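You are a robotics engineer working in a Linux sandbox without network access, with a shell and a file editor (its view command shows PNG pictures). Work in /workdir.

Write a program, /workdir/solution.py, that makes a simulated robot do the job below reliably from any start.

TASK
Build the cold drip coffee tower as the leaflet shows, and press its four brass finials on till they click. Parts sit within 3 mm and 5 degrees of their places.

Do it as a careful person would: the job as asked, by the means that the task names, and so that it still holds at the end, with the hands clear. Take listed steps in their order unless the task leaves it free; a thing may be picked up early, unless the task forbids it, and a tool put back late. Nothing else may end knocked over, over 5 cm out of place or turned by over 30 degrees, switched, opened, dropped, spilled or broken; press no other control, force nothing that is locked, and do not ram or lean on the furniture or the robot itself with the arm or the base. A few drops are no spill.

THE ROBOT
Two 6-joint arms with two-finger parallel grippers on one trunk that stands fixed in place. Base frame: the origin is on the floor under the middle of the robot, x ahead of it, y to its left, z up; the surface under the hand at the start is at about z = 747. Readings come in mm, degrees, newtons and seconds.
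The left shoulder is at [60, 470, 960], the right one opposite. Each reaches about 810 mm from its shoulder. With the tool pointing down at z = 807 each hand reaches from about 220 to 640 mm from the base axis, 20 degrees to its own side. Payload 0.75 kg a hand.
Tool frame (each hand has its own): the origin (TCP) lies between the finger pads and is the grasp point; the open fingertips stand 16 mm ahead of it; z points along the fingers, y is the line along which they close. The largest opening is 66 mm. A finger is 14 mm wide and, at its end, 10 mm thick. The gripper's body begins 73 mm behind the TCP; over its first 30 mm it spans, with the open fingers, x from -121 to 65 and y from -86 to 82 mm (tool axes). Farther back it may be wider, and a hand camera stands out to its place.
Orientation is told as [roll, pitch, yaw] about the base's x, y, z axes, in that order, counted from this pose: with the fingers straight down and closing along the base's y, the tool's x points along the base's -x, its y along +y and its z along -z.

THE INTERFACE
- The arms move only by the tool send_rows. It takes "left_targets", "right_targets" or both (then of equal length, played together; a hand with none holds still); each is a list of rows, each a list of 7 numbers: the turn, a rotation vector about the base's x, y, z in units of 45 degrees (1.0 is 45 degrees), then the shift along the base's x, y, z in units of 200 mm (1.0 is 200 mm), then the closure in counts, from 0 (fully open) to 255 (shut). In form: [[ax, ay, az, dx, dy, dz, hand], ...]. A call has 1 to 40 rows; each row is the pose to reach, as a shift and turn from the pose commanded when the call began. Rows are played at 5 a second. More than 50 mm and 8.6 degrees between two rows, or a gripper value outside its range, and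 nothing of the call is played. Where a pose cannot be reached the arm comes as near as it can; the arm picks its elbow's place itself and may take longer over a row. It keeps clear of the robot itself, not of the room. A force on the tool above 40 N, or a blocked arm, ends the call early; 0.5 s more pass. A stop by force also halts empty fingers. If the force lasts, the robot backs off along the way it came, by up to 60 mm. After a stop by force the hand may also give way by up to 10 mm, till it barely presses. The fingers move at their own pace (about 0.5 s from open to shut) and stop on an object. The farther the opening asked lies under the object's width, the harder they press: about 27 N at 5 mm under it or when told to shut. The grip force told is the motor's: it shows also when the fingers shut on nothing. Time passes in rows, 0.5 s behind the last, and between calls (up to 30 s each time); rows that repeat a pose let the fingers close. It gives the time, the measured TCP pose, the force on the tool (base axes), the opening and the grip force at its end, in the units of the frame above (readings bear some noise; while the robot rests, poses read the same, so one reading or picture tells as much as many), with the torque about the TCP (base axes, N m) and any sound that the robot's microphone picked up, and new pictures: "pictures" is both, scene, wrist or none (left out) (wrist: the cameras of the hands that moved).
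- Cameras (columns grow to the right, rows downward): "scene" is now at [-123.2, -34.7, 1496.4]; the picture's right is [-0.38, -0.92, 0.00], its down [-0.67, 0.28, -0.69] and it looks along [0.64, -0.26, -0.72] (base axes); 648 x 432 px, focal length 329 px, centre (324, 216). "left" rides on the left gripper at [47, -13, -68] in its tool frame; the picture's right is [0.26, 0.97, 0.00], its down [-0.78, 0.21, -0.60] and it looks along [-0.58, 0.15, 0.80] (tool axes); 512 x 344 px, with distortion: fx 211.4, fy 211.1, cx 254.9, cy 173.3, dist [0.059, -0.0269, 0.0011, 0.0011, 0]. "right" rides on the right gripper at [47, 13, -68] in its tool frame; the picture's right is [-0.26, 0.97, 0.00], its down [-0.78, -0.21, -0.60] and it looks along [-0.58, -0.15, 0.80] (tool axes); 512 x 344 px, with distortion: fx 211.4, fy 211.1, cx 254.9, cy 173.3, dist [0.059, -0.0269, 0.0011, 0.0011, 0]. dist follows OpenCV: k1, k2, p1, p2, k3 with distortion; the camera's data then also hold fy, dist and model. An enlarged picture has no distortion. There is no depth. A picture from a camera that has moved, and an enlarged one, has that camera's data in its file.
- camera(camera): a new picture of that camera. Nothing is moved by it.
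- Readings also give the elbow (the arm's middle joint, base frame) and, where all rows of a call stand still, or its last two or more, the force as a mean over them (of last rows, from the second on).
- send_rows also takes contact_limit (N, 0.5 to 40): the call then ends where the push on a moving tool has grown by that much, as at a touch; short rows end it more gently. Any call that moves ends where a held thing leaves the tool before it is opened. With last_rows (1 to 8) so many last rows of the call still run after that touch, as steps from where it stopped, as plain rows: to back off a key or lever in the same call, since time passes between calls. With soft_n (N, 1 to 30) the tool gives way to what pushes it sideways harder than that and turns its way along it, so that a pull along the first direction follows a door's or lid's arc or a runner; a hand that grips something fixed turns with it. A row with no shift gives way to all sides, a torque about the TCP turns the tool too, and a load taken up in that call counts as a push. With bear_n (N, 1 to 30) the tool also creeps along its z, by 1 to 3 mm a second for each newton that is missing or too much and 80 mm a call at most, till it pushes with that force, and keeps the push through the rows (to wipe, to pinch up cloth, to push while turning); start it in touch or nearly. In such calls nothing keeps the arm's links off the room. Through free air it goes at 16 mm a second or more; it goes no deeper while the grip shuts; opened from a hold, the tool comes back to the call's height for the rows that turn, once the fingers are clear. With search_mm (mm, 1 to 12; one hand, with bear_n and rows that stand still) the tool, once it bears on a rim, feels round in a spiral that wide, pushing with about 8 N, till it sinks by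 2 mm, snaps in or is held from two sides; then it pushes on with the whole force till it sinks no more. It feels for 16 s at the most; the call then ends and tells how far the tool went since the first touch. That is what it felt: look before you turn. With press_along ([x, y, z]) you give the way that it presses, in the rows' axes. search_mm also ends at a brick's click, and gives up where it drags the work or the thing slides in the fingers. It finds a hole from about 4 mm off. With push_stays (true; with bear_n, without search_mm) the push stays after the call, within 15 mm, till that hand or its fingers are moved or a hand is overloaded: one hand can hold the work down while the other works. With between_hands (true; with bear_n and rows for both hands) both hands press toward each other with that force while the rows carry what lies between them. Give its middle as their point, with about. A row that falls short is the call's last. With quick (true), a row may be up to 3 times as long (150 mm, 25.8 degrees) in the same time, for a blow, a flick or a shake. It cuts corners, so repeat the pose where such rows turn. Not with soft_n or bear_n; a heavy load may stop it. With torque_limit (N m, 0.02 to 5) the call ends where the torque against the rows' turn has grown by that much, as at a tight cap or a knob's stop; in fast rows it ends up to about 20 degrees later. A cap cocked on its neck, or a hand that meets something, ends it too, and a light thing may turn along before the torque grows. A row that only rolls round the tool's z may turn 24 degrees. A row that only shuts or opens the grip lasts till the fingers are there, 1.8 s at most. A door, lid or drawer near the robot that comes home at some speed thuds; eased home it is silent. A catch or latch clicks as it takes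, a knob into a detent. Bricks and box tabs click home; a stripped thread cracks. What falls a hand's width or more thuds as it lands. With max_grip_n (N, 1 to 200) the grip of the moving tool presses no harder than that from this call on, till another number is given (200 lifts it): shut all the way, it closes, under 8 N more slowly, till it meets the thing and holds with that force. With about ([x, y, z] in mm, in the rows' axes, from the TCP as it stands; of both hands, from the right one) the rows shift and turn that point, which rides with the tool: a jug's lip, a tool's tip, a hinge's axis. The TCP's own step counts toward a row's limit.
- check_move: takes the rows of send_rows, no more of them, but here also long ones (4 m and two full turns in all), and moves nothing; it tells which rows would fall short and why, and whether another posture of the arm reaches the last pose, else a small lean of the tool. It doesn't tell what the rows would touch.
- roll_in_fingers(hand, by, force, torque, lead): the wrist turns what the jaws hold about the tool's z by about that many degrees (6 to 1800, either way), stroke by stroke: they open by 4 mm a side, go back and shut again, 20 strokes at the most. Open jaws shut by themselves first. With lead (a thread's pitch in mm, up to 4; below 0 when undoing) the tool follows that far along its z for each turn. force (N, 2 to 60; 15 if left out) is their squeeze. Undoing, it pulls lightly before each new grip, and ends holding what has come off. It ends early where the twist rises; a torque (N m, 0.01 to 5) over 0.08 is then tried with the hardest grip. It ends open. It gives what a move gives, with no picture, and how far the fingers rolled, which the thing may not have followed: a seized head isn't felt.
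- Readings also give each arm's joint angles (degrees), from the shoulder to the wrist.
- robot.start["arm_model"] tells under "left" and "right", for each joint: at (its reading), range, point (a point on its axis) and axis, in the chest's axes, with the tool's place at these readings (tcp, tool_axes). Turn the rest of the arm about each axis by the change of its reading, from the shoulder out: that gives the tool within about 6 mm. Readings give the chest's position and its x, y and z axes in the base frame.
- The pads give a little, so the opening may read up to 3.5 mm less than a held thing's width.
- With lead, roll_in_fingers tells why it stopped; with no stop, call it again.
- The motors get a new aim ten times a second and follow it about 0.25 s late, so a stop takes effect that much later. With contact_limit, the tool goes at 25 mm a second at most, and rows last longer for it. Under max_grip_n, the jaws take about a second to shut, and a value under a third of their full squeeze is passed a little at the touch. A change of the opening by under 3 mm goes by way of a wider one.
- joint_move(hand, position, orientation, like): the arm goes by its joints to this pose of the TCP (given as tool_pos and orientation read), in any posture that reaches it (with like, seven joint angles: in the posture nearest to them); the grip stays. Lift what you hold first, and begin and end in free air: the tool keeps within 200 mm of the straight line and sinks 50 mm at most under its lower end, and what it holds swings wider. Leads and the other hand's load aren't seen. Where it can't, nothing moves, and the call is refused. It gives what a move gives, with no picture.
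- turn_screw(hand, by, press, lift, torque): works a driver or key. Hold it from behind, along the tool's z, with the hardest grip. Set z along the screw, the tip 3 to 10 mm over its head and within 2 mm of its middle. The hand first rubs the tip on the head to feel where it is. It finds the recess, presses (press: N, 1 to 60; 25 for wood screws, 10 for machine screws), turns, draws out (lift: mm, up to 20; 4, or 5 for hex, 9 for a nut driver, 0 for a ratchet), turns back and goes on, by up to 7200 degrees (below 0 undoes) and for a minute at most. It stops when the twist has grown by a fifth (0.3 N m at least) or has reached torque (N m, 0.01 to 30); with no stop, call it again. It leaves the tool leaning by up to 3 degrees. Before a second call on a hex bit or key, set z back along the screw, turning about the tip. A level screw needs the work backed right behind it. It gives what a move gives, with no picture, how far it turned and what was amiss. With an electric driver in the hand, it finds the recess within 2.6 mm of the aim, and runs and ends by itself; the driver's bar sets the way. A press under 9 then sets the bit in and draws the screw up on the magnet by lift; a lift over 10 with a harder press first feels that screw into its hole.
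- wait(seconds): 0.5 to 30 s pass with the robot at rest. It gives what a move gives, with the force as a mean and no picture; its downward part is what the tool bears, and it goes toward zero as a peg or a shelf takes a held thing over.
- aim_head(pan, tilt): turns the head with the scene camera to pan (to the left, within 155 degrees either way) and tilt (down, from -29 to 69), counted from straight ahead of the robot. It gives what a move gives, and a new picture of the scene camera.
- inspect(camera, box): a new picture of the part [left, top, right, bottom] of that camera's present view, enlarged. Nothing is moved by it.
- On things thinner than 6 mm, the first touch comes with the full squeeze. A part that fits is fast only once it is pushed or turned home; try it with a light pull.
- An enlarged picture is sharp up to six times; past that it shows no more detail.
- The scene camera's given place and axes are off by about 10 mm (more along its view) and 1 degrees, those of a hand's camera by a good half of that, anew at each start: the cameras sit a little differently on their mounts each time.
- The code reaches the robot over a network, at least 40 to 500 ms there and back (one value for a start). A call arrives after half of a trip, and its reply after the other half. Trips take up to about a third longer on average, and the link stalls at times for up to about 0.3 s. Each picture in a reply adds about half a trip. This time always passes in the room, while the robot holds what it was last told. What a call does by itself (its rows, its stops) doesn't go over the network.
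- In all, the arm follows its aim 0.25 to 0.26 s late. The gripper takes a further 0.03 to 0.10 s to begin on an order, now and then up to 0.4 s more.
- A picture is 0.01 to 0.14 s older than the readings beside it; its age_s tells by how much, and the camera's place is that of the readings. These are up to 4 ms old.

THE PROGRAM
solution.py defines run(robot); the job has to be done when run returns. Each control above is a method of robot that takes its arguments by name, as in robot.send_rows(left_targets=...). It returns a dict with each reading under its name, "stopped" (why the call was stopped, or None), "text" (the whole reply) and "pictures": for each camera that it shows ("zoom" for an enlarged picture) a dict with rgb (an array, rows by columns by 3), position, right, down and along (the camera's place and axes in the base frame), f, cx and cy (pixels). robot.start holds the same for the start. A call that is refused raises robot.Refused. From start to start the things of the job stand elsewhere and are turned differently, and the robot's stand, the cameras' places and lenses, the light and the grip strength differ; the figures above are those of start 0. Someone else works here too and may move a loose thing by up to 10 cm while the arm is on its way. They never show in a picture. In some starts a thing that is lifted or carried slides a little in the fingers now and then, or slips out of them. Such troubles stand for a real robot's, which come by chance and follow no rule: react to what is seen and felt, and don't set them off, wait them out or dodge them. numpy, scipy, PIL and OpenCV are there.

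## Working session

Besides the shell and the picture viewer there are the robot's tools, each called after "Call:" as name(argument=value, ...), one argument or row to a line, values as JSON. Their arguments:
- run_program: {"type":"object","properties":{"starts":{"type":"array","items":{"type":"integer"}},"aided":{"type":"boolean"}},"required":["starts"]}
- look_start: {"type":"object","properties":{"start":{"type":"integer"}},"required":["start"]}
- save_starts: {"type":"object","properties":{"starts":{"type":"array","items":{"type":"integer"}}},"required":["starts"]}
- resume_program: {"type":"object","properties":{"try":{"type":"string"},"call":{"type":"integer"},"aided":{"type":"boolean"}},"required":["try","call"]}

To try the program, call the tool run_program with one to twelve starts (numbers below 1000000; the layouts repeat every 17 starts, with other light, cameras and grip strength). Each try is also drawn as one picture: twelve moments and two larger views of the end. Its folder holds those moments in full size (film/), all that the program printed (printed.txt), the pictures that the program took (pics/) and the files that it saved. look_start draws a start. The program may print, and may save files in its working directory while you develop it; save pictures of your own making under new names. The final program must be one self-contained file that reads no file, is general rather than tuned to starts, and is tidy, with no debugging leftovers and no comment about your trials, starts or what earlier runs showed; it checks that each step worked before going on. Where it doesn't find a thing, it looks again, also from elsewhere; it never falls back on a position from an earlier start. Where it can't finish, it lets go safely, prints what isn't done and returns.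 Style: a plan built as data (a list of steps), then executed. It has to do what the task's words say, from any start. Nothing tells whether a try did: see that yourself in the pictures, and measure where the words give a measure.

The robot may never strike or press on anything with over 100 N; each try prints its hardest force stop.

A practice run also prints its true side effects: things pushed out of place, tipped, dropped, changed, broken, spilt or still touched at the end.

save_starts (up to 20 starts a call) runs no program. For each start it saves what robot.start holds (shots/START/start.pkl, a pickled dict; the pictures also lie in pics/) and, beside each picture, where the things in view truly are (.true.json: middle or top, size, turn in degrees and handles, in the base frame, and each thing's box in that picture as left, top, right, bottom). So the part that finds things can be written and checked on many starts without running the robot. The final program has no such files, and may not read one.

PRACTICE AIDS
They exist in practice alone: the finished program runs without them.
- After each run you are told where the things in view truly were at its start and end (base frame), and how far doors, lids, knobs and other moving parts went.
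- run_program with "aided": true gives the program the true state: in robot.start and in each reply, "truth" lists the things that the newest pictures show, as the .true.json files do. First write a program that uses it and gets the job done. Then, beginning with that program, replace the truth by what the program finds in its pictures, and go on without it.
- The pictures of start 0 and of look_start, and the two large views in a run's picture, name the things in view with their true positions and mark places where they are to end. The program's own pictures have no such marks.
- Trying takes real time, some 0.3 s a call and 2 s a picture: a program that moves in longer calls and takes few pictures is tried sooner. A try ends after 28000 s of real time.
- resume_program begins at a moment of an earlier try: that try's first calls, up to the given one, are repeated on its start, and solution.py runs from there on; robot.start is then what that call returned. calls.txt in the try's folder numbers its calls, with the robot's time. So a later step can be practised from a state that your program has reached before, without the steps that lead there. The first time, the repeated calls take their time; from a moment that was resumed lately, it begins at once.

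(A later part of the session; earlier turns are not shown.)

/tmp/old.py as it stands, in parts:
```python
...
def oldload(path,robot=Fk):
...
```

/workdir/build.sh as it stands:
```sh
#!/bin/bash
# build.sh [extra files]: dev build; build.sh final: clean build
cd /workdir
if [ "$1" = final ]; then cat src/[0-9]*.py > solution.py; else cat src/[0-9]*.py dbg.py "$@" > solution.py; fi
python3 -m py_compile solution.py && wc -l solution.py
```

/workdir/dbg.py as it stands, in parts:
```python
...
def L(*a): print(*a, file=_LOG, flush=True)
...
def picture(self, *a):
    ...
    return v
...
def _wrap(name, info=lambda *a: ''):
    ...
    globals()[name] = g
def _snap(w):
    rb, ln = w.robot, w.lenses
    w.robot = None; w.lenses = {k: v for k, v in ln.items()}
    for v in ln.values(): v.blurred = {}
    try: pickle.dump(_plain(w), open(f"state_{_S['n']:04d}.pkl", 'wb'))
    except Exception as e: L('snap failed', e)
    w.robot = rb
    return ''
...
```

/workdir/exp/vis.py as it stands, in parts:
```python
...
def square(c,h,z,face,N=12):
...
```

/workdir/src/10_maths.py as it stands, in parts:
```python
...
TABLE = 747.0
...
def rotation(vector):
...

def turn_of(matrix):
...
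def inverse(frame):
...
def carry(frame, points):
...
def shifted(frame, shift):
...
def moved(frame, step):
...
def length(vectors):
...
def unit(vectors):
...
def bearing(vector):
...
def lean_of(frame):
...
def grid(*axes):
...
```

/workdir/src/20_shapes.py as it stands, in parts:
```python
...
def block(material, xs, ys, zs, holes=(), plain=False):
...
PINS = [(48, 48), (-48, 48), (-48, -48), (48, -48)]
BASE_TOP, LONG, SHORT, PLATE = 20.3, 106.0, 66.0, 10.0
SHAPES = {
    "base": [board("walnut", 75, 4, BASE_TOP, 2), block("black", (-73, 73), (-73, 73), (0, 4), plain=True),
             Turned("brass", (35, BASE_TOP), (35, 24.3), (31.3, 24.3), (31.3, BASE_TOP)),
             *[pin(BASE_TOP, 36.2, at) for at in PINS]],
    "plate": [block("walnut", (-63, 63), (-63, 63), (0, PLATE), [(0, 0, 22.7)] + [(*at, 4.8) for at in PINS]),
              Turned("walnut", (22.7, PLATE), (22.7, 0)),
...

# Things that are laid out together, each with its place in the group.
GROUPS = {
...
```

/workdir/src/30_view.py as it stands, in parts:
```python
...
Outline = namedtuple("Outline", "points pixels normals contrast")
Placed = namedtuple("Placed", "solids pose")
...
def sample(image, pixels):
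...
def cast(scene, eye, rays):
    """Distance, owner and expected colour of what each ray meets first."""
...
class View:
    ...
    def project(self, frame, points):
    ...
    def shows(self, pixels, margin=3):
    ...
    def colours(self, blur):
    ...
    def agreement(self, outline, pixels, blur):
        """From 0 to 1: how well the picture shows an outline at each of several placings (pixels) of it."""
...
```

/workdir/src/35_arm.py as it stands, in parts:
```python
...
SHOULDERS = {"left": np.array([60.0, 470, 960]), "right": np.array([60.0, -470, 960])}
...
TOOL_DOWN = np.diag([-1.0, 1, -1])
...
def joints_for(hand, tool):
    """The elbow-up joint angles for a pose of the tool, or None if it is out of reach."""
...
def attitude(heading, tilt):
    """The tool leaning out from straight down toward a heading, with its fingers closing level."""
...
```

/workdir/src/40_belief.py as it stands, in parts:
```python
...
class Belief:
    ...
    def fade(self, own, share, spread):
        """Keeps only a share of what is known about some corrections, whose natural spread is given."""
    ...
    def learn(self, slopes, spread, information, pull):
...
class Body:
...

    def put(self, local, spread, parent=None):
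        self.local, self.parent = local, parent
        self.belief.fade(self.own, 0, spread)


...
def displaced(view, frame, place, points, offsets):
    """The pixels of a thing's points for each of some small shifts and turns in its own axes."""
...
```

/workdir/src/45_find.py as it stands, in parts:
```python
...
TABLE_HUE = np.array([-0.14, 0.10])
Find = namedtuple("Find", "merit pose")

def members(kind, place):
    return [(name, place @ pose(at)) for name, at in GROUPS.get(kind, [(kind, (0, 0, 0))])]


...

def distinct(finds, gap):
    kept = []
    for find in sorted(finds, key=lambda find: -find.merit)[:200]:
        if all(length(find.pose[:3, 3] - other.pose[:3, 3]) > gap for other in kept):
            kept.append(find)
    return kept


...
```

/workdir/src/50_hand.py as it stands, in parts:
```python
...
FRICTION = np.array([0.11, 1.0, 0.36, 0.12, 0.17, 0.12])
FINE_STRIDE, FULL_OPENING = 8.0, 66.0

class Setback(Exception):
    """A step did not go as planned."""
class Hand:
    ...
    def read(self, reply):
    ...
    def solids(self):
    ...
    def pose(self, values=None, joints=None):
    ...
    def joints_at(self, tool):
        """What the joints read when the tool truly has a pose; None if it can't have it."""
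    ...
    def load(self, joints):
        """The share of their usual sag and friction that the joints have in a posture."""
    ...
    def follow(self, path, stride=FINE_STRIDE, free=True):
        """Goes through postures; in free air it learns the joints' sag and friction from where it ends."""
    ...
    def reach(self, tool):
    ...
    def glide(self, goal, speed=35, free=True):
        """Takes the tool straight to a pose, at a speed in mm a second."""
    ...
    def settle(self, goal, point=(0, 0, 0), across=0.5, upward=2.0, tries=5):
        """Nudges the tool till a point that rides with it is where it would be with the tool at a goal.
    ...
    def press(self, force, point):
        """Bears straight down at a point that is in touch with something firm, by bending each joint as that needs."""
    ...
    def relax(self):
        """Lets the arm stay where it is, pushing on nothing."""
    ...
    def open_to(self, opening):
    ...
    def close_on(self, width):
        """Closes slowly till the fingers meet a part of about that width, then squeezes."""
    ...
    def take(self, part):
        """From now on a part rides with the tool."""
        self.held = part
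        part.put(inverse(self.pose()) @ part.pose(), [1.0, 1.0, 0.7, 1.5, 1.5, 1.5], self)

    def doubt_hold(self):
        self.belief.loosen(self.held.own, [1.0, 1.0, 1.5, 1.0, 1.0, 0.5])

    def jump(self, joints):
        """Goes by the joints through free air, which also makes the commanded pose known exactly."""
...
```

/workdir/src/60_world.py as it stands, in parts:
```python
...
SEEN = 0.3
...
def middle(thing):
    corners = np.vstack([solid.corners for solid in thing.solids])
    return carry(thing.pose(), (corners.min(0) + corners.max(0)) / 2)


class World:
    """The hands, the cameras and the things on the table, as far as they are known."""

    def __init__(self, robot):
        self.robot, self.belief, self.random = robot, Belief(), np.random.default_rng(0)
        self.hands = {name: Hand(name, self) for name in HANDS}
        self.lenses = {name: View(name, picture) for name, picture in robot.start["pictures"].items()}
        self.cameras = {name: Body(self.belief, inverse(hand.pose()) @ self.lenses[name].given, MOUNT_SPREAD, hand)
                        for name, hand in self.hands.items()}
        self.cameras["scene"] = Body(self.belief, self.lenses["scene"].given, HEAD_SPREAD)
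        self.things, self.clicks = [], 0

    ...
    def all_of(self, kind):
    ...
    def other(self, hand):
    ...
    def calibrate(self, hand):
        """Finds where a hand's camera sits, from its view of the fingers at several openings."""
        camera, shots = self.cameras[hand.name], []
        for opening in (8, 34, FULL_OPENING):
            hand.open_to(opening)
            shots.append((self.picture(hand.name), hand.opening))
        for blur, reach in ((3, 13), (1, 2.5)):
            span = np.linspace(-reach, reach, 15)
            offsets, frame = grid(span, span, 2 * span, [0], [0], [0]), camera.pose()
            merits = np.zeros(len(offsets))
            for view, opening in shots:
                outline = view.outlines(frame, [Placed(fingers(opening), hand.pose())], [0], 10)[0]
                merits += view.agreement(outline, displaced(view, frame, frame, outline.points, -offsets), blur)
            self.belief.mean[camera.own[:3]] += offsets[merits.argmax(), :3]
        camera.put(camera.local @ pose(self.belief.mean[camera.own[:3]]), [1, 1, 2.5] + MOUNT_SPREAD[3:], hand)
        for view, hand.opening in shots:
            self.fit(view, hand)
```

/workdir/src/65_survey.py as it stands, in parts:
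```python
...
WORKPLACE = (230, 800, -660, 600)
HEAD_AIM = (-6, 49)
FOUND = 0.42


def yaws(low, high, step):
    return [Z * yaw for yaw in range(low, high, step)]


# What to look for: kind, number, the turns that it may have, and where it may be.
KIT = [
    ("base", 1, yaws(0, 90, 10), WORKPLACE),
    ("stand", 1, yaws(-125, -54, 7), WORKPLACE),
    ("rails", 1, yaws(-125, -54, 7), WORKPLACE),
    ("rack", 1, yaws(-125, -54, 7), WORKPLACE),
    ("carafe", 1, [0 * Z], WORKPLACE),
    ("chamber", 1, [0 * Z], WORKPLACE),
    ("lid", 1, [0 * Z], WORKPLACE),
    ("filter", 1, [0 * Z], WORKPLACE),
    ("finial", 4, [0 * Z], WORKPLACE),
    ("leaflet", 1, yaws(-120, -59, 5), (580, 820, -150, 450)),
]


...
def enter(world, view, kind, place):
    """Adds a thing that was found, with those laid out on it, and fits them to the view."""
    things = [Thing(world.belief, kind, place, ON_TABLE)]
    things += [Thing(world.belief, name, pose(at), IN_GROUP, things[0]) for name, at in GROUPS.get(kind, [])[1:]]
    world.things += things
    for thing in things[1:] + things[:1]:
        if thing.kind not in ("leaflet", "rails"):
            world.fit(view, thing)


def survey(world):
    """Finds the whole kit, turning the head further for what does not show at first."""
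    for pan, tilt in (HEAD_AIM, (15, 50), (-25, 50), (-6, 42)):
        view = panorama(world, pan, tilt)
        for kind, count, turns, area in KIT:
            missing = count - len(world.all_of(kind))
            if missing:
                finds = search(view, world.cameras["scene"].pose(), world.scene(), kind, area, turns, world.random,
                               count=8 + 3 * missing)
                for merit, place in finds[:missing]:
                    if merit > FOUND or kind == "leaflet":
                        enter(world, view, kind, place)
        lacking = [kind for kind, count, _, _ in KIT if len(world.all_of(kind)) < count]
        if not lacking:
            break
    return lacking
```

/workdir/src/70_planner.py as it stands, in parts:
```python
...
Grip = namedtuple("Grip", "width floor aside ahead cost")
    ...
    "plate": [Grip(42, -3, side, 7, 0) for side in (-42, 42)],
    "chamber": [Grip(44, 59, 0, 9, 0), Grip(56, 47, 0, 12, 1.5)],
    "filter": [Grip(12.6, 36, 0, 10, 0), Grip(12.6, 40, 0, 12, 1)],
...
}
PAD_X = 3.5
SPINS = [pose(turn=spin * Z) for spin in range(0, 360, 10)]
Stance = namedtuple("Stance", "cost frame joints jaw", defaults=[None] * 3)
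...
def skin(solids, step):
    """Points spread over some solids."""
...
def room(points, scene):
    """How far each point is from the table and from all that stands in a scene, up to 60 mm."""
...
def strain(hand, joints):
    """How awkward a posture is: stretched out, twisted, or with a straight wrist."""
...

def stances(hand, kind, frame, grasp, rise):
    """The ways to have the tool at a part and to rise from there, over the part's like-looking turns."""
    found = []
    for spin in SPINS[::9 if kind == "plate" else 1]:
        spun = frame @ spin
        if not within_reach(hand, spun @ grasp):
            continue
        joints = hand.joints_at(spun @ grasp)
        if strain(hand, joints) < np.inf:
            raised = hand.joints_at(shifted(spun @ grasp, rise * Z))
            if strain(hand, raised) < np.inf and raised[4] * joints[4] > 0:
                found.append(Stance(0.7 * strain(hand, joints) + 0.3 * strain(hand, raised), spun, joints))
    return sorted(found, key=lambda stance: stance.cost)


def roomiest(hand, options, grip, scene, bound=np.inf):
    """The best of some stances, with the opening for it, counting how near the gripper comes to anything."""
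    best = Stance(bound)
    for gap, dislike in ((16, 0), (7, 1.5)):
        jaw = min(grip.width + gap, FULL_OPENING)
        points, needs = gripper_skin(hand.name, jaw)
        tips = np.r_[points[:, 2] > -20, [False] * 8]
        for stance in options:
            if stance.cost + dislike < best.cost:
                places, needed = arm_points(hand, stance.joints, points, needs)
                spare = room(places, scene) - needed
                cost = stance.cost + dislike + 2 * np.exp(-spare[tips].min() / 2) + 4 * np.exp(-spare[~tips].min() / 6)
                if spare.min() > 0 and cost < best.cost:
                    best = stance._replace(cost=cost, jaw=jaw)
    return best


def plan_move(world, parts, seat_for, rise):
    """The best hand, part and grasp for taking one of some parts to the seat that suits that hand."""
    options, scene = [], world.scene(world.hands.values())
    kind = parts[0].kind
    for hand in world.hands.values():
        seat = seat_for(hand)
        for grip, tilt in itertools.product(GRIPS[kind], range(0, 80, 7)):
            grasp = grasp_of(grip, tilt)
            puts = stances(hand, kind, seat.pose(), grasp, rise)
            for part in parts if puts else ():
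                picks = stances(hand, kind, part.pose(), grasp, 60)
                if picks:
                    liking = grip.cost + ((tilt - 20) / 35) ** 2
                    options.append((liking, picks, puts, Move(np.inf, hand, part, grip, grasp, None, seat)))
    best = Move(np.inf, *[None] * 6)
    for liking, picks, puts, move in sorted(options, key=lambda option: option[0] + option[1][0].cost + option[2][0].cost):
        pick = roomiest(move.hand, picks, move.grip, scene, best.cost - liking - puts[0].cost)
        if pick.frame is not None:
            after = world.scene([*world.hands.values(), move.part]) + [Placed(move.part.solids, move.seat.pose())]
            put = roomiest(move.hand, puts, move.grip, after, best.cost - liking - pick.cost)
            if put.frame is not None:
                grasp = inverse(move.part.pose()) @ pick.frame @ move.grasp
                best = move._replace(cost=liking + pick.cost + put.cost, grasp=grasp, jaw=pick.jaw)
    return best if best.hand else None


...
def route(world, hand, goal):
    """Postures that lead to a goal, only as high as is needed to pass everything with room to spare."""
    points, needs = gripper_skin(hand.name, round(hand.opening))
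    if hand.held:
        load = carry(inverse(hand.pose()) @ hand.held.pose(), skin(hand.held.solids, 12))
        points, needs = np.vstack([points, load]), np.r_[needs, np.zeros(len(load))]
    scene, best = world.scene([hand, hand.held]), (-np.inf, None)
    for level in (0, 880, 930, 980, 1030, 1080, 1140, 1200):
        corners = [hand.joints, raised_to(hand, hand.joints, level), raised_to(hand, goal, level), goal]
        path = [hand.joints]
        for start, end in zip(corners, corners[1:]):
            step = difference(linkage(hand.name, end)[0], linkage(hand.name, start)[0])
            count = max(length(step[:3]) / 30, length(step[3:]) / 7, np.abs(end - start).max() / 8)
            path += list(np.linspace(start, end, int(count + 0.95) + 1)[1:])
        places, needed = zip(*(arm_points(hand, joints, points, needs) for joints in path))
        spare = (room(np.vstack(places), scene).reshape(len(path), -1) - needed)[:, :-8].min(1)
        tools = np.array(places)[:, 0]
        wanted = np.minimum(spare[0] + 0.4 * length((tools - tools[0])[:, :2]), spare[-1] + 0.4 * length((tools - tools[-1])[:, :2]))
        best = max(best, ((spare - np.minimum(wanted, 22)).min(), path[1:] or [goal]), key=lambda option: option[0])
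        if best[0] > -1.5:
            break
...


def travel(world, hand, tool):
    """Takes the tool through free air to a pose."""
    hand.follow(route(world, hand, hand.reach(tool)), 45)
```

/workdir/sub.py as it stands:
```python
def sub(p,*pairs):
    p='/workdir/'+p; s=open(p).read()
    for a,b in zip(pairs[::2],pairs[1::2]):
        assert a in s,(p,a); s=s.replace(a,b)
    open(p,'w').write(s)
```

```bash
cd /workdir; cp -r src /tmp/src_c4a; cat > /tmp/ed.py <<'E'
exec(open('/workdir/sub.py').read())
# ---- finding, generalised to any group of solids
s=open('/workdir/src/45_find.py').read()
a=s.index('def members('); b=s.index('def distinct(')
s=s[:a]+'''def set_at(place, group):
    return [Placed(solids, place @ local) for solids, local in group]


def corners_of(group):
    return np.vstack([carry(frame, solid.corners) for solids, frame in group for solid in solids])


def scan(view, frame, scene, group, place, offsets, blur):
    """How well a picture shows a group of things at each offset from a place."""
    numbers = range(len(scene), len(scene) + len(group))
    outlines = view.outlines(frame, scene + set_at(place, group), numbers, 3 + 2 * blur)
    if not outlines:
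        return np.zeros(len(offsets))
    outline = Outline(*(np.concatenate(values) for values in zip(*outlines.values())))
    outline = Outline(*(values[::1 + int(len(values) * blur / 250)] for values in outline))
    local = (offsets.reshape(-1, 3) @ place[:3, :3]).reshape(-1, 6)
    return view.agreement(outline, displaced(view, frame, place, outline.points, local), blur)


def hue_fit(view, frame, scene, group, place, random):
    """How well the colours inside a group's outline suit it, and the share of it that shows."""
    corners, group = corners_of(group), set_at(place, group)
    points = carry(place, random.uniform(corners.min(0), corners.max(0), (300, 3)))
    rays, pixels = unit(points - frame[:3, 3]), view.project(frame, points)
    _, owner, colour = cast(scene + group, frame[:3, 3], rays)
    shown = (owner >= len(scene)) & view.shows(pixels)
    if not shown.any():
        return 0.0, 0.0
    misfit = length(sample(view.colours(1), pixels[shown])[:, 1:] - TABLE_HUE - colour[shown, 1:])
    allowed = 0.06 + 0.25 * length(colour[shown, 1:])
    return np.exp(-0.5 * (misfit / allowed) ** 2).mean(), shown.sum() / (cast(group, frame[:3, 3], rays)[1] >= 0).sum()


def search(view, frame, scene, group, area, yaws, random, count=8):
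    """The best places on the table for a group, within an area (x from, x to, y from, y to) and among some yaws."""
    distance = length(frame[:3, 3] - (np.mean(area[:2]), np.mean(area[2:]), TABLE))
    size = length(corners_of(group[:1])[:, :2]).max()
    blur = int(np.clip(2 ** np.round(np.log2(size * view.focal[0] / distance / 15)), 2, 8))
    step, cell, gap = 1.5 * blur * distance / view.focal[0], distance / 7, min(size, 40)
    offsets = grid(*[np.arange(-cell / 2, cell / 2, step)] * 2, *[[0]] * 4)
    finds = []
    for x, y in grid(*(np.arange(low + cell / 2, high + cell / 2, cell) for low, high in (area[:2], area[2:]))):
        for yaw in yaws:
            place = pose((x, y, TABLE), yaw * Z)
            merits = scan(view, frame, [], group, place, offsets, blur)
            for _ in range(5):
                best = merits.argmax()
                finds.append(Find(merits[best], shifted(place, offsets[best, :3])))
                merits[length(offsets - offsets[best]) < gap] = -1
    results = []
    for _, place in distinct(finds, gap)[:count]:
        for level in (blur, blur / 2, blur / 4, 1):
            span = np.linspace(-1, 1, 7) * step * level / blur
            near = grid(span, span, [0], [0], [0], 1.5 * np.degrees(span / size) if len(yaws) > 1 else [0])
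            merits = scan(view, frame, scene, group, place, near, max(level, 1))
            place = moved(place, near[merits.argmax()])
        fit, shown = hue_fit(view, frame, scene, group, place, random)
        results.append(Find(merits.max() * np.sqrt(fit * min(1, 1.5 * shown)), place))
    return distinct(results, gap)


'''+s[b:]
open('/workdir/src/45_find.py','w').write(s)
sub('src/65_survey.py','''FOUND = 0.42


def yaws(low, high, step):
    return [Z * yaw for yaw in range(low, high, step)]


# What to look for: kind, number, the turns that it may have, and where it may be.
KIT = [
    ("base", 1, yaws(0, 90, 10), WORKPLACE),
    ("stand", 1, yaws(-125, -54, 7), WORKPLACE),
    ("rails", 1, yaws(-125, -54, 7), WORKPLACE),
    ("rack", 1, yaws(-125, -54, 7), WORKPLACE),
    ("carafe", 1, [0 * Z], WORKPLACE),
    ("chamber", 1, [0 * Z], WORKPLACE),
    ("lid", 1, [0 * Z], WORKPLACE),
    ("filter", 1, [0 * Z], WORKPLACE),
    ("finial", 4, [0 * Z], WORKPLACE),
    ("leaflet", 1, yaws(-120, -59, 5), (580, 820, -150, 450)),
]
''','''FOUND = 0.42
SQUARE, CROSSWISE, ROUND = range(0, 90, 10), range(-125, -54, 7), [0]

# What to look for: kind, number, the yaws that it may have, and where it may be.
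KIT = [
    ("base", 1, SQUARE, WORKPLACE),
    ("stand", 1, CROSSWISE, WORKPLACE),
    ("rails", 1, CROSSWISE, WORKPLACE),
    ("rack", 1, CROSSWISE, WORKPLACE),
    ("carafe", 1, ROUND, WORKPLACE),
    ("chamber", 1, ROUND, WORKPLACE),
    ("lid", 1, ROUND, WORKPLACE),
    ("filter", 1, ROUND, WORKPLACE),
    ("finial", 4, ROUND, WORKPLACE),
    ("leaflet", 1, range(-120, -59, 5), (580, 820, -150, 450)),
]
''','''        for kind, count, turns, area in KIT:''','''        for kind, count, yaws, area in KIT:''',
'''                finds = search(view, world.cameras["scene"].pose(), world.scene(), kind, area, turns, world.random,
                               count=8 + 3 * missing)''','''                group = [Placed(SHAPES[name], pose(at)) for name, at in [(kind, (0, 0, 0))] + LAID_OUT.get(kind, [])]
                finds = search(view, world.cameras["scene"].pose(), world.scene(), group, area, yaws, world.random,
                               8 + 3 * missing)''','GROUPS.get(kind, [])[1:]','LAID_OUT.get(kind, [])','''    return lacking
''','''    return lacking


''')
s=open('/workdir/src/20_shapes.py').read()
s=s[:s.index('# Things that are laid out')]+'''# The parts that are laid out on a holder, each with its place there.
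LAID_OUT = {
    "rails": [("plate", (0, -80, 14)), ("plate", (0, 80, 14))],
    "rack": [(kind, (x, y, 10)) for kind, y in (("long pillar", 26), ("short pillar", -26)) for x in (-75, -25, 25, 75)],
    "stand": [("jar", (0, 0, 26)), ("needle", (62, 0, 5))],
}


'''
open('/workdir/src/20_shapes.py','w').write(s)
sub('src/40_belief.py','''    def put(self, local, spread, parent=None):
        self.local, self.parent = local, parent
        self.belief.fade(self.own, 0, spread)
''','''    def put(self, frame, spread, parent=None):
        """Forgets where it was; it is now at a pose, and rides with a parent."""
        self.belief.fade(self.own, 0, spread)
        self.local, self.parent = inverse(parent.pose()) @ frame if parent else frame, parent

    def loosen(self, frame, spread):
        """It may have shifted along and turned about the axes of a frame."""
        local = inverse(self.pose()) @ frame
        axes = local[:3, :3].T
        motions = np.block([[axes, 0 * axes], [np.radians(np.cross(local[:3, 3], axes)), axes]]).T * spread
        self.belief.covariance[np.ix_(self.own, self.own)] += motions @ motions.T

    def assume(self, frame, spread):
        """Takes it as known that it is at a pose, relative to its parent."""
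        slopes, gap = np.eye(len(self.belief.mean))[self.own], inverse(self.pose()) @ frame
        information = np.diag(np.square(spread) ** -1.0)
        self.belief.learn(slopes, slopes @ self.belief.covariance @ slopes.T, information,
                          information @ np.r_[gap[:3, 3], turn_of(gap)])
''')
sub('src/50_hand.py','''        part.put(inverse(self.pose()) @ part.pose(), [1.0, 1.0, 0.7, 1.5, 1.5, 1.5], self)

    def doubt_hold(self):
        self.belief.loosen(self.held.own, [1.0, 1.0, 1.5, 1.0, 1.0, 0.5])
''','''        part.put(part.pose(), [1.0, 1.0, 0.7, 1.0, 1.0, 1.0], self)

    def doubt_hold(self, share=1.0):
        """What is held may have slid and swung between the pads."""
        self.held.loosen(self.pose() @ pose((PAD_X, 0, 9)), share * np.array([2.0, 0.4, 2.0, 0.8, 2.5, 0.8]))
''','FINE_STRIDE, FULL_OPENING = 8.0, 66.0','FINE_STRIDE, FULL_OPENING, PAD_X = 8.0, 66.0, 3.5')
sub('src/60_world.py','''camera.put(camera.local @ pose(self.belief.mean[camera.own[:3]]), [1, 1, 2.5]''','''camera.put(camera.pose(), [1, 1, 2.5]''',
'self.things, self.clicks = [], 0','self.things, self.missing, self.built, self.clicks = [], [], {}, 0',
'''    corners = np.vstack([solid.corners for solid in thing.solids])
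    return carry(thing.pose(), (corners.min(0) + corners.max(0)) / 2)
''','''    corners = np.vstack([solid.corners for solid in thing.solids])
    return carry(thing.pose(), (corners.min(0) + corners.max(0)) / 2)


def top_of(thing):
    return corners_of([Placed(thing.solids, thing.pose())])[:, 2].max()
''')
sub('src/70_planner.py','PAD_X = 3.5\n','','((16, 0), (7, 1.5))','((16, 0), (7, 1.5), (4, 3))','Grip(44, 59, 0, 9, 0)','Grip(44, 60, 0, 9, 0)',
'''        spare = (room(np.vstack(places), scene).reshape(len(path), -1) - needed)[:, :-8].min(1)
        tools = np.array(places)[:, 0]
''','''        spare = (room(np.vstack(places), scene).reshape(len(path), -1) - needed)[:, :-8].min(1)
        spare = np.minimum(spare, (np.array(places)[..., 2].min(1) - TABLE - 50) / 2)
        tools = np.array(places)[:, 0]
''','def plan_move(world, parts, seat_for, rise):','def plan_move(world, parts, seats):',
'''to the seat that suits that hand."""''','''to the seat that is farthest for that hand."""''',
'        seat = seat_for(hand)\n','        seat = max(seats, key=lambda seat: length(seat.pose()[:3, 3] - SHOULDERS[hand.name]))\n','grasp, rise)\n            for','grasp, seat.entry + 20)\n            for',
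'''    hand.follow(route(world, hand, hand.reach(tool)), 45)
''','''    hand.follow(route(world, hand, hand.reach(tool)), 45)


''')
E
python3 /tmp/ed.py
cat > src/75_looking.py <<'E'
# ---------------------------------------------------------------- looking, and looking again

GONE = 0.15


def parking(hand):
    return pose((230, 1.06 * SHOULDERS[hand.name][1], 1030), TOOL_DOWN)


def watch(world, hand, height):
    """Puts an idle hand where it is out of the way and its camera has a side view of the tower."""
    tower = world.all_of("base")[0].pose()[:3, 3]
    outward = unit((SHOULDERS[hand.name] - tower) * (1, 1, 0))
    tool = pose([*(tower + 300 * outward)[:2], max(height + 110, 950)], attitude(bearing(-outward), 42))
    if length(tool[:3, 3] - hand.pose()[:3, 3]) > 40:
        hand.follow(route(world, hand, joints_for(hand.name, tool)), 45)
    if hand.closure:
        hand.open_to(FULL_OPENING)


def look_round(world, hand, point, radius=200):
    """A wide look from a hand, which teaches both where its arm is and where the things are."""
    return world.look(hand.name, [hand, *world.near(point, radius)])


def look_closely(world, hand, part, point):
    """Looks at a part and what is round a point, through the cameras of both hands and the head."""
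    bodies = [thing for thing in world.near(point, 130) if thing is not part] + [part]
    centre = (middle(part) + point) / 2
    radius = 35 + length(corners_of([Placed(part.solids, part.pose())]) - centre).max()
    views = [world.look(camera, bodies, centre, radius) for camera in (world.other(hand).name, "scene")]
    views.append(world.look(hand.name, bodies))
    return {body: max(seen.get(body, -1) for seen in views) for body in bodies if any(body in seen for seen in views)}


def learn_arms(world):
    """Looks at the kit from a few postures of each arm, since the joints' readings are off by degrees."""
    base = world.all_of("base")[0]
    for hand in world.hands.values():
        watch(world, hand, TABLE)
        world.calibrate(hand)
        world.look(hand.name, [base])
        for swing, tilt in ((0, 28), (25, 8), (-25, 40)):
            tool = hand.pose()
            heading = bearing(base.pose()[:3, 3] - SHOULDERS[hand.name])
            travel(world, hand, pose(tool[:3, 3], attitude(heading + swing, tilt)))
            look_round(world, hand, base.pose()[:3, 3], 330)


def outlooks(world, point):
    """Views of the table round a point, from one place after another."""
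    hands = sorted(world.hands.values(), key=lambda hand: length(hand.pose()[:3, 3] - point))
    yield world.picture(hands[0].name)
    for hand in hands:
        travel(world, hand, parking(hand))
    yield world.picture("scene", point, 170)
    for hand in hands:
        outward = unit((point - SHOULDERS[hand.name]) * (1, 1, 0))
        for back in range(60, 300, 40):
            tool = pose(point - back * outward + 270 * Z, attitude(bearing(outward), 10))
            if strain(hand, hand.joints_at(tool)) < 2:
                travel(world, hand, tool)
                yield world.picture(hand.name)
                travel(world, hand, parking(hand))
                break


def find_again(world, thing):
    """Searches the table round the place where a thing was, for it and what stands on it."""
    family = [thing] + [other for other in world.things if other.parent is thing]
    point = np.r_[middle(thing)[:2], TABLE]
    area = np.repeat(point[:2], 2) + (-130, 130, -130, 130)
    upright = pose(-Z * corners_of([Placed(thing.solids, np.eye(4))])[:, 2].min())
    group = [Placed(member.solids, upright @ inverse(thing.pose()) @ member.pose()) for member in family]
    yaws = ROUND if isinstance(thing.solids[0], Turned) else range(0, 360, 10)
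    for view in filter(None, outlooks(world, point)):
        scene = world.scene(family)
        for merit, place in search(view, world.cameras[view.camera].pose(), scene, group, area, yaws, world.random):
            if merit > FOUND and room(carry(place @ upright, skin(thing.solids, 8)), scene).min() > -3:
                thing.put(place @ upright, [5, 5, 0.3, 0.1, 0.1, 3])
                if (world.fit(view, thing) or 0) > SEEN:
                    return
    raise Setback(f"the {thing.kind} can't be found")


E
cat > src/80_steps.py <<'E'
# ---------------------------------------------------------------- picking and placing

# A place for a part: what it then rides with, a function that tells its pose, and how far the part slides in.
Seat = namedtuple("Seat", "carrier pose entry")
NUDGED = [1.0, 1.0, 0, 0, 0, 0.5]
RELEASED = [2.0, 2.0, 2.0, 2.0, 2.0, 1.5]
SEATED = [0.8, 0.8, 0.3, 0.5, 0.5, 0.8]
SECOND_GUESSES = [(0, 0, 0), (0, 0, 0), (1.5, 0, 0), (-1.5, 0, 0), (0, 1.5, 0), (0, -1.5, 0)]


def misplacement(part, seat):
    """How far a part is from its seat: aside, above, and by how many degrees."""
    gap = inverse(seat.pose()) @ part.pose()
    yaw = abs((bearing(gap[:, 0]) + 45) % 90 - 45) if part.kind == "plate" else 0
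    return length(gap[:2, 3]), gap[2, 3], max(lean_of(gap), yaw)


def confirm(world, thing, qualities):
    if qualities.get(thing, 0) < SEEN:
        world.missing.append(thing)
        raise Setback(f"the {thing.kind} is not where it was")


def pick(world, move):
    hand, part = move.hand, move.part
    hand.open_to(move.jaw)

    def goal(above=0.0):
        return shifted(part.pose() @ move.grasp, above * Z)

    clear = top_of(part) - goal()[2, 3] + 20
    travel(world, hand, goal(clear + 25))
    confirm(world, part, look_round(world, hand, middle(part)))
    hand.settle(goal(clear), across=1.0, upward=4)
    confirm(world, part, world.look(hand.name, [hand, part]))
    hand.settle(goal(clear), across=1.0, upward=4)
    hand.glide(goal(4))
    world.look(hand.name, [hand, part])
    hand.settle(goal(), across=0.8, upward=0.8, tries=4)
    hand.relax()
    hand.close_on(move.grip.width)
    if abs(hand.opening - move.grip.width + 1.5) > 5:
        hand.open_to(move.jaw)
        raise Setback(f"the fingers missed the right place on the {part.kind}")
    holder = part.parent
    hand.take(part)
    hand.glide(shifted(hand.pose(), 60 * Z), 35, False)
    if holder:
        holder.loosen(holder.pose(), NUDGED)
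    hand.doubt_hold(0.5)
    world.look(hand.name, [part])


def place(world, move, seat):
    hand, part = move.hand, move.part
    scene = world.scene([*world.hands.values(), part]) + [Placed(part.solids, seat.pose())]
    options = stances(hand, part.kind, seat.pose(), inverse(part.pose()) @ hand.pose(), seat.entry + 20)
    if not options:
        raise Setback(f"the {part.kind} lies badly in the fingers")
    stance = roomiest(hand, options, move.grip, scene)
    if stance.frame is None:
        stance = options[0]._replace(jaw=min(move.grip.width + 4, FULL_OPENING))
    spin = inverse(seat.pose()) @ stance.frame

    def goal(above=0.0, aside=(0, 0, 0)):
        return shifted(seat.pose() @ spin, above * Z + aside) @ inverse(part.pose()) @ hand.pose()

    def foot():
        return carry(inverse(hand.pose()), part.pose()[:3, 3])

    def look(doubt):
        hand.doubt_hold(doubt)
        return look_closely(world, hand, part, seat.pose()[:3, 3])

    travel(world, hand, goal(seat.entry + 20))
    look(1)
    for aside in SECOND_GUESSES:
        hand.settle(goal(seat.entry + 8), foot(), 1.0, 3.0)
        look(0.2)
        hand.settle(goal(seat.entry + 3.5, aside), foot(), 0.5, 2.0)
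        hand.glide(goal(-3, aside), 15 + seat.entry / 4, False)
        for _ in range(2):
            if misplacement(part, seat)[1] > 1:
                hand.glide(goal(-8), 25, False)
        if part.kind == "finial":
            clicks = world.clicks
            for force in (4, 8, 12, 16, 20, 25):
                hand.press(force, part.pose()[:3, 3])
                if world.clicks > clicks:
                    break
        hand.relax()
        look(0.7)
        if misplacement(part, seat)[1] < TOL:
            break
        hand.glide(shifted(hand.pose(), Z * (seat.entry + 12 - misplacement(part, seat)[1])), 35, False)
    else:
        raise Setback(f"the {part.kind} won't go in")
    hand.open_to(stance.jaw)
    hand.held = None
    part.put(seat.pose() @ spin, RELEASED, seat.carrier)
    hand.glide(shifted(hand.pose(), Z * (top_of(part) - hand.pose()[2, 3] + 40)))
    look_closely(world, hand, part, middle(part))
    aside, above, lean = misplacement(part, seat)
    if aside > 3 or above > TOL or lean > 4:
        raise Setback(f"the {part.kind} does not sit right")
    part.assume(seat.pose() @ spin, SEATED)


TOL = 2.5
E
cat > src/90_plan.py <<'E'
# ---------------------------------------------------------------- the plan

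# A step of the leaflet: its part, the earlier step whose parts carry it, the points on each of those where it rests,
# how far below such a point the part's own foot lies, and how far it slides in. A plate lies across all its supports.
Step = namedtuple("Step", "name part on points sink entry")
PLAN = [
    Step("carafe", "carafe", "base", [(0, 0, BASE_TOP)], 0, 4),
    Step("long pillars", "long pillar", "base", [(*at, BASE_TOP) for at in PINS], 0, 15.2),
    Step("lower plate", "plate", "long pillars", [(0, 0, LONG)], 0, 25.5),
    Step("coffee chamber", "chamber", "lower plate", [(0, 0, PLATE)], 44.5, 44.5),
    Step("filter", "filter", "coffee chamber", [(0, 0, 21)], 0, 53),
    Step("short pillars", "short pillar", "long pillars", [(0, 0, LONG + PLATE)], 0, 15.5),
    Step("upper plate", "plate", "short pillars", [(0, 0, SHORT)], 0, 18.5),
    Step("finials", "finial", "short pillars", [(0, 0, SHORT + PLATE)], 0, 8.5),
    Step("water jar", "jar", "upper plate", [(0, 0, PLATE)], 34, 34),
    Step("lid", "lid", "water jar", [(0, 0, 92)], 7, 7),
    Step("needle", "needle", "lid", [(0, 0, 26)], 94.5, 94.5),
]
SPARE_TRIES = 4


def seat_across(base, supports, point, step):
    def locate():
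        points = np.array([carry(support.pose(), point) for support in supports])
        spokes = (points - points.mean(0)) @ base.pose()[:3, :3] @ (1, 1j, 0)
        yaw = np.angle(-(spokes ** 4).sum(), deg=True) / 4 if len(points) > 1 else 0
        return pose(points.mean(0) - step.sink * Z, base.pose()[:3, :3] @ rotation(yaw * Z))

    return Seat(base, locate, step.entry)


def free_seats(world, step):
    supports = world.built[step.on]
    groups = [supports] if step.part == "plate" else [[support] for support in supports]
    seats = [seat_across(world.built["base"][0], group, point, step) for group in groups for point in step.points]
    return [seat for seat in seats if all(misplacement(part, seat)[0] > 20 for part in world.built[step.name])]


def bring(world, step):
    """Takes one more part of a step to its seat."""
    while world.missing:
        find_again(world, world.missing[0])
        world.missing.pop(0)
    seats = free_seats(world, step)
    parts = [part for part in world.all_of(step.part) if not any(part in done for done in world.built.values())]
    for part, seat in itertools.product(parts, seats):
        if length(part.pose()[:3, 3] - seat.pose()[:3, 3]) < 30:
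            parts, seats = [part], [seat]
    move = plan_move(world, parts, seats)
    if move is None:
        raise RuntimeError("no plan")
    watch(world, world.other(move.hand), move.seat.pose()[2, 3] + step.sink)
    pick(world, move)
    place(world, move, move.seat)
    world.built[step.name].append(move.part)


def build(world):
    for step in PLAN:
        world.built.setdefault(step.name, [])
        setbacks = 0
        while free_seats(world, step):
            try:
                bring(world, step)
            except Setback as setback:
                print(setback)
                setbacks += 1
                if setbacks > SPARE_TRIES or any(hand.held for hand in world.hands.values()):
                    raise


def prepare(robot):
    world = World(robot)
    for hand in world.hands.values():
        hand.glide(shifted(hand.pose(), Z * max(10, 1010 - hand.pose()[2, 3])), 150, False)
        hand.jump(joints_for(hand.name, parking(hand)))
    survey(world)
    learn_arms(world)
    world.built["base"] = world.all_of("base")
    return world


def run(robot):
    cv2.setNumThreads(1)
    world = prepare(robot)
    build(world)
    for hand in world.hands.values():
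        travel(world, hand, parking(hand))
E
python3 - <<'E'
s=open('/workdir/dbg.py').read()
s=s[:s.index('def _snap(w):')]+'''import sys, types, io, resource
class _P(pickle.Pickler):
    def persistent_id(self, o):
        if o is _S['w'].robot: return 'robot'
        if isinstance(o, type) and globals().get(o.__name__) is o and o.__module__ == __name__: return 'class ' + o.__name__
    def reducer_override(self, o):
        if type(o).__module__ == __name__ and not isinstance(o, (type, tuple)):
            d = dict(o.__dict__)
            if isinstance(o, View): d['rgb'] = None; d['blurred'] = {}
            return (object.__new__, (type(o),), d)
        return NotImplemented
def _snap(w):
    _P(open(f"state_{_S['n']:04d}.pkl", 'wb')).dump(w); return ''
def _load(path, robot):
    class U(pickle.Unpickler):
        def persistent_load(self, p): return robot if p == 'robot' else globals()[p[6:]]
    w = U(open(path, 'rb')).load()
    for t in w.things: t.solids = SHAPES[t.kind]
    return w
def RESUME(path):
    global prepare
    def prepare(robot):
        w = _load('/workdir/runs/' + path, robot); _S['w'] = w; _S['n'] = int(path[-8:-4]); return w
_wrap('bring', lambda w, s: s.name + _snap(w))
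_wrap('find_again', lambda w, t: t.kind)
_wrap('pick', lambda w, m: f"{m.part.kind} {m.hand.name} tilt {180 - lean_of(m.grasp):.0f} h {m.grip.floor} jaw {m.jaw} cost {m.cost:.1f} at {m.part.pose()[:3, 3]}")
_wrap('place', lambda w, m, s: _S.update(seat=s) or f"{m.part.kind} seat {s.pose()[:3, 3]}")
_las = look_closely
def look_closely(world, hand, part, point):
    r = _las(world, hand, part, point); p = part.pose()
    L(f"  == {'held' if hand.held else 'FREE'} {part.kind} q{r.get(part, -1):.2f} part-seat {(p - _S['seat'].pose())[:3, 3]} lean {lean_of(p):.1f} corr {world.belief.mean[part.own]}"); return r
_search = search
def search(*a):
    r = _search(*a); L('  search', a[0].camera, ' '.join(f'{f.merit:.2f}{f.pose[:2, 3].round()}' for f in r[:5])); return r
_run = run
def run(robot):
    try: _run(robot)
    except Exception as e: print(traceback.format_exc()[-400:] if not isinstance(e, Setback) else f'END {e}'); L(traceback.format_exc())
    w = _S['w']; _snap(w); pickle.dump(_D, open('moves.pkl', 'wb')); print('calls', _S['n'], 't', _S['t'], 'cpu', round(time.process_time()), 'MB', resource.getrusage(0).ru_maxrss // 1024)
    for h in w.hands.values(): L(h.name, 'offsets', w.belief.mean[h.own[:9]], 'sag', h.sag.round(2).tolist(), h.friction.round(2).tolist())
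'''
open('/workdir/dbg.py','w').write(s)
E
cat > /tmp/x.py <<'E'
TOL = 9
E
./build.sh /tmp/x.py
cat > /tmp/t2.py <<'E'
exec(open('/tmp/old.py').read())
import io
src=open('/workdir/dbg.py').read(); _S={}
exec(src[src.index('import sys, types'):src.index('def RESUME')])
w=oldload('runs/017_start26/state_0288.pkl'); _S.update(w=w,n=1); os.chdir('/tmp'); _snap(w); w2=_load('/tmp/state_0001.pkl',None); print(w2.things[3].pose(), os.path.getsize('/tmp/state_0001.pkl'))
t=w2.things[3]; t.loosen(t.pose()@pose((0,0,100)),[0,0,0,0,5,0]); print(w2.belief.covariance[np.ix_(t.own,t.own)]); t.assume(shifted(t.pose(),(1,0,0)),SEATED); print(t.pose())
E
python3 /tmp/t2.py
```

```text
1624 solution.py
[[   0.04    1.      0.01  461.19]
 [  -1.      0.04    0.   -279.73]
 [   0.     -0.01    1.    751.62]
 [   0.      0.      0.      1.  ]] 362618
[[ 76.25   0.09  -0.01   0.03 -43.67  -0.  ]
 [  0.09   0.34  -0.02   0.12  -0.03  -0.  ]
 [ -0.01  -0.02   0.03   0.01  -0.    -0.  ]
 [  0.03   0.12   0.01   0.09  -0.02  -0.  ]
 [-43.67  -0.03  -0.    -0.02  25.03   0.01]
 [ -0.    -0.    -0.    -0.     0.01   2.25]]
[[   0.04    1.      0.01  461.47]
 [  -1.      0.04    0.   -279.76]
 [   0.     -0.01    1.    751.6 ]
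 [   0.      0.      0.      1.  ]]
```

Call:
run_program(
  starts=[17,26,22],
)

```text
start 17: the program ran to its end; ended at 116 s after 50 calls; force stops 0; side effects: tower carafe broken; picture: runs/018_start17/film.png
truly, at the start (base frame, mm): tower base middle [418.0, -111.0, 765.0], turned 102.0 degrees; long pillar middle [614.0, -304.0, 823.0], turned -90.0 degrees; short pillar middle [562.0, -305.0, 799.0], turned -90.0 degrees; long pillar middle [614.0, -354.0, 823.0], turned -90.0 degrees; short pillar middle [562.0, -355.0, 799.0], turned -90.0 degrees; long pillar middle [614.0, -404.0, 823.0], turned -90.0 degrees; short pillar middle [562.0, -405.0, 799.0], turned -90.0 degrees; long pillar middle [615.0, -454.0, 823.0], turned -90.0 degrees; short pillar middle [563.0, -455.0, 799.0], turned -90.0 degrees; square wooden plate middle [385.0, 72.0, 766.0], turned -88.0 degrees; square wooden plate middle [545.0, 78.0, 766.0], turned -88.0 degrees; small glass carafe middle [298.0, -554.0, 779.0], turned 147.0 degrees; coffee chamber middle [592.0, -178.0, 784.0], turned -43.0 degrees; white filter middle [325.0, -326.0, 770.0], turned 116.0 degrees; blue water jar middle [454.0, -379.0, 819.0], turned -95.0 degrees; wooden jar lid middle [471.0, -534.0, 760.0], turned 165.0 degrees
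truly, at the end (base frame, mm): tower base middle [418.0, -111.0, 765.0], turned 102.0 degrees; long pillar middle [614.0, -304.0, 823.0], turned -90.0 degrees; short pillar middle [562.0, -305.0, 799.0], turned -90.0 degrees; long pillar middle [614.0, -354.0, 823.0], turned -90.0 degrees; short pillar middle [562.0, -355.0, 799.0], turned -90.0 degrees; long pillar middle [614.0, -404.0, 823.0], turned -90.0 degrees; short pillar middle [562.0, -405.0, 799.0], turned -90.0 degrees; long pillar middle [615.0, -454.0, 823.0], turned -90.0 degrees; short pillar middle [563.0, -455.0, 799.0], turned -90.0 degrees; square wooden plate middle [385.0, 72.0, 766.0], turned -88.0 degrees; square wooden plate middle [545.0, 78.0, 766.0], turned -88.0 degrees; small glass carafe middle [161.0, -681.0, 322.0], turned -106.0 degrees; coffee chamber middle [592.0, -178.0, 784.0], turned -43.0 degrees; white filter middle [325.0, -326.0, 770.0], turned 116.0 degrees; blue water jar middle [454.0, -379.0, 819.0], turned -95.0 degrees; wooden jar lid middle [471.0, -534.0, 760.0], turned 165.0 degrees
the right arm was stopped: stopped in row 8 (right hand): the held thing left the tool; the commanded pose is now the measured one
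END the right arm was stopped: stopped in row 8 (right hand): the held thing left the tool; the commanded pose is now the measured one
calls 50 t 115.5 cpu 48 MB 197

start 26: the program ran to its end; ended at 684 s after 367 calls; force stops 0; side effects: tower chamber is still touched; picture: runs/018_start26/film.png
truly, at the start (base frame, mm): tower base middle [432.0, 20.0, 765.0], turned -92.0 degrees; long pillar middle [588.0, -140.0, 823.0], turned -69.0 degrees; short pillar middle [539.0, -158.0, 799.0], turned -69.0 degrees; long pillar middle [606.0, -186.0, 823.0], turned -69.0 degrees; short pillar middle [557.0, -205.0, 799.0], turned -69.0 degrees; long pillar middle [623.0, -233.0, 823.0], turned -69.0 degrees; short pillar middle [575.0, -252.0, 799.0], turned -69.0 degrees; long pillar middle [641.0, -280.0, 823.0], turned -69.0 degrees; short pillar middle [592.0, -298.0, 799.0], turned -69.0 degrees; square wooden plate middle [438.0, 208.0, 766.0], turned -89.0 degrees; square wooden plate middle [598.0, 210.0, 766.0], turned -89.0 degrees; small glass carafe middle [392.0, -364.0, 779.0], turned 25.0 degrees; coffee chamber middle [559.0, -20.0, 784.0], turned -15.0 degrees; white filter middle [343.0, -180.0, 770.0], turned -147.0 degrees; blue water jar middle [451.0, -221.0, 819.0], turned -88.0 degrees; wooden jar lid middle [297.0, 157.0, 760.0], turned 43.0 degrees
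truly, at the end (base frame, mm): tower base middle [432.0, 20.0, 765.0], turned -92.0 degrees; long pillar middle [383.0, -26.0, 833.0], turned -53.0 degrees; short pillar middle [537.0, -159.0, 799.0], turned -69.0 degrees; long pillar middle [479.0, -29.0, 833.0], turned -72.0 degrees; short pillar middle [555.0, -205.0, 799.0], turned -69.0 degrees; long pillar middle [385.0, 70.0, 833.0], turned -52.0 degrees; short pillar middle [573.0, -252.0, 799.0], turned -69.0 degrees; long pillar middle [481.0, 67.0, 833.0], turned -51.0 degrees; short pillar middle [584.0, -304.0, 800.0], turned -71.0 degrees; square wooden plate middle [432.0, 21.0, 878.0], turned -92.0 degrees; square wooden plate middle [598.0, 210.0, 766.0], turned -89.0 degrees; small glass carafe middle [433.0, 21.0, 799.0], turned 74.0 degrees; coffee chamber middle [204.0, -501.0, 991.0], turned -97.0 degrees; white filter middle [208.0, -501.0, 999.0], turned -179.0 degrees; blue water jar middle [451.0, -221.0, 819.0], turned -88.0 degrees; wooden jar lid middle [297.0, 157.0, 760.0], turned 43.0 degrees
the short pillar is not where it was
the short pillar can't be found
the short pillar can't be found
the short pillar can't be found
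the short pillar can't be found
END the short pillar can't be found
calls 367 t 684.4 cpu 113 MB 196

start 22: the program ran to its end; ended at 730 s after 385 calls; force stops 0; side effects: tower chamber is still touched; picture: runs/018_start22/film.png
truly, at the start (base frame, mm): tower base middle [424.0, 62.0, 765.0], turned 36.0 degrees; long pillar middle [635.0, -50.0, 823.0], turned -85.0 degrees; short pillar middle [583.0, -55.0, 799.0], turned -85.0 degrees; long pillar middle [639.0, -100.0, 823.0], turned -85.0 degrees; short pillar middle [588.0, -105.0, 799.0], turned -85.0 degrees; long pillar middle [644.0, -150.0, 823.0], turned -85.0 degrees; short pillar middle [592.0, -154.0, 799.0], turned -85.0 degrees; long pillar middle [649.0, -200.0, 823.0], turned -85.0 degrees; short pillar middle [597.0, -204.0, 799.0], turned -85.0 degrees; square wooden plate middle [408.0, 306.0, 766.0], turned -89.0 degrees; square wooden plate middle [568.0, 310.0, 766.0], turned -89.0 degrees; small glass carafe middle [311.0, -323.0, 779.0], turned 59.0 degrees; coffee chamber middle [555.0, -319.0, 784.0], turned -176.0 degrees; white filter middle [347.0, -242.0, 770.0], turned -97.0 degrees; blue water jar middle [444.0, -206.0, 819.0], turned -95.0 degrees; wooden jar lid middle [316.0, -139.0, 760.0], turned -97.0 degrees
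truly, at the end (base frame, mm): tower base middle [424.0, 63.0, 765.0], turned 36.0 degrees; long pillar middle [413.0, -4.0, 833.0], turned -87.0 degrees; short pillar middle [583.0, -55.0, 799.0], turned -85.0 degrees; long pillar middle [357.0, 74.0, 833.0], turned -64.0 degrees; short pillar middle [587.0, -105.0, 799.0], turned -85.0 degrees; long pillar middle [491.0, 52.0, 833.0], turned -57.0 degrees; short pillar middle [592.0, -155.0, 799.0], turned -85.0 degrees; long pillar middle [435.0, 130.0, 833.0], turned -54.0 degrees; short pillar middle [597.0, -205.0, 799.0], turned -84.0 degrees; square wooden plate middle [408.0, 306.0, 766.0], turned -89.0 degrees; square wooden plate middle [425.0, 63.0, 878.0], turned -144.0 degrees; small glass carafe middle [425.0, 64.0, 799.0], turned 80.0 degrees; coffee chamber middle [209.0, -498.0, 993.0], turned 165.0 degrees; white filter middle [214.0, -499.0, 1000.0], turned -70.0 degrees; blue water jar middle [444.0, -206.0, 819.0], turned -95.0 degrees; wooden jar lid middle [316.0, -139.0, 760.0], turned -97.0 degrees
the carafe is not where it was
the short pillar is not where it was
the short pillar can't be found
the short pillar can't be found
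the short pillar can't be found
the short pillar can't be found
END the short pillar can't be found
calls 385 t 729.6 cpu 108 MB 197
```

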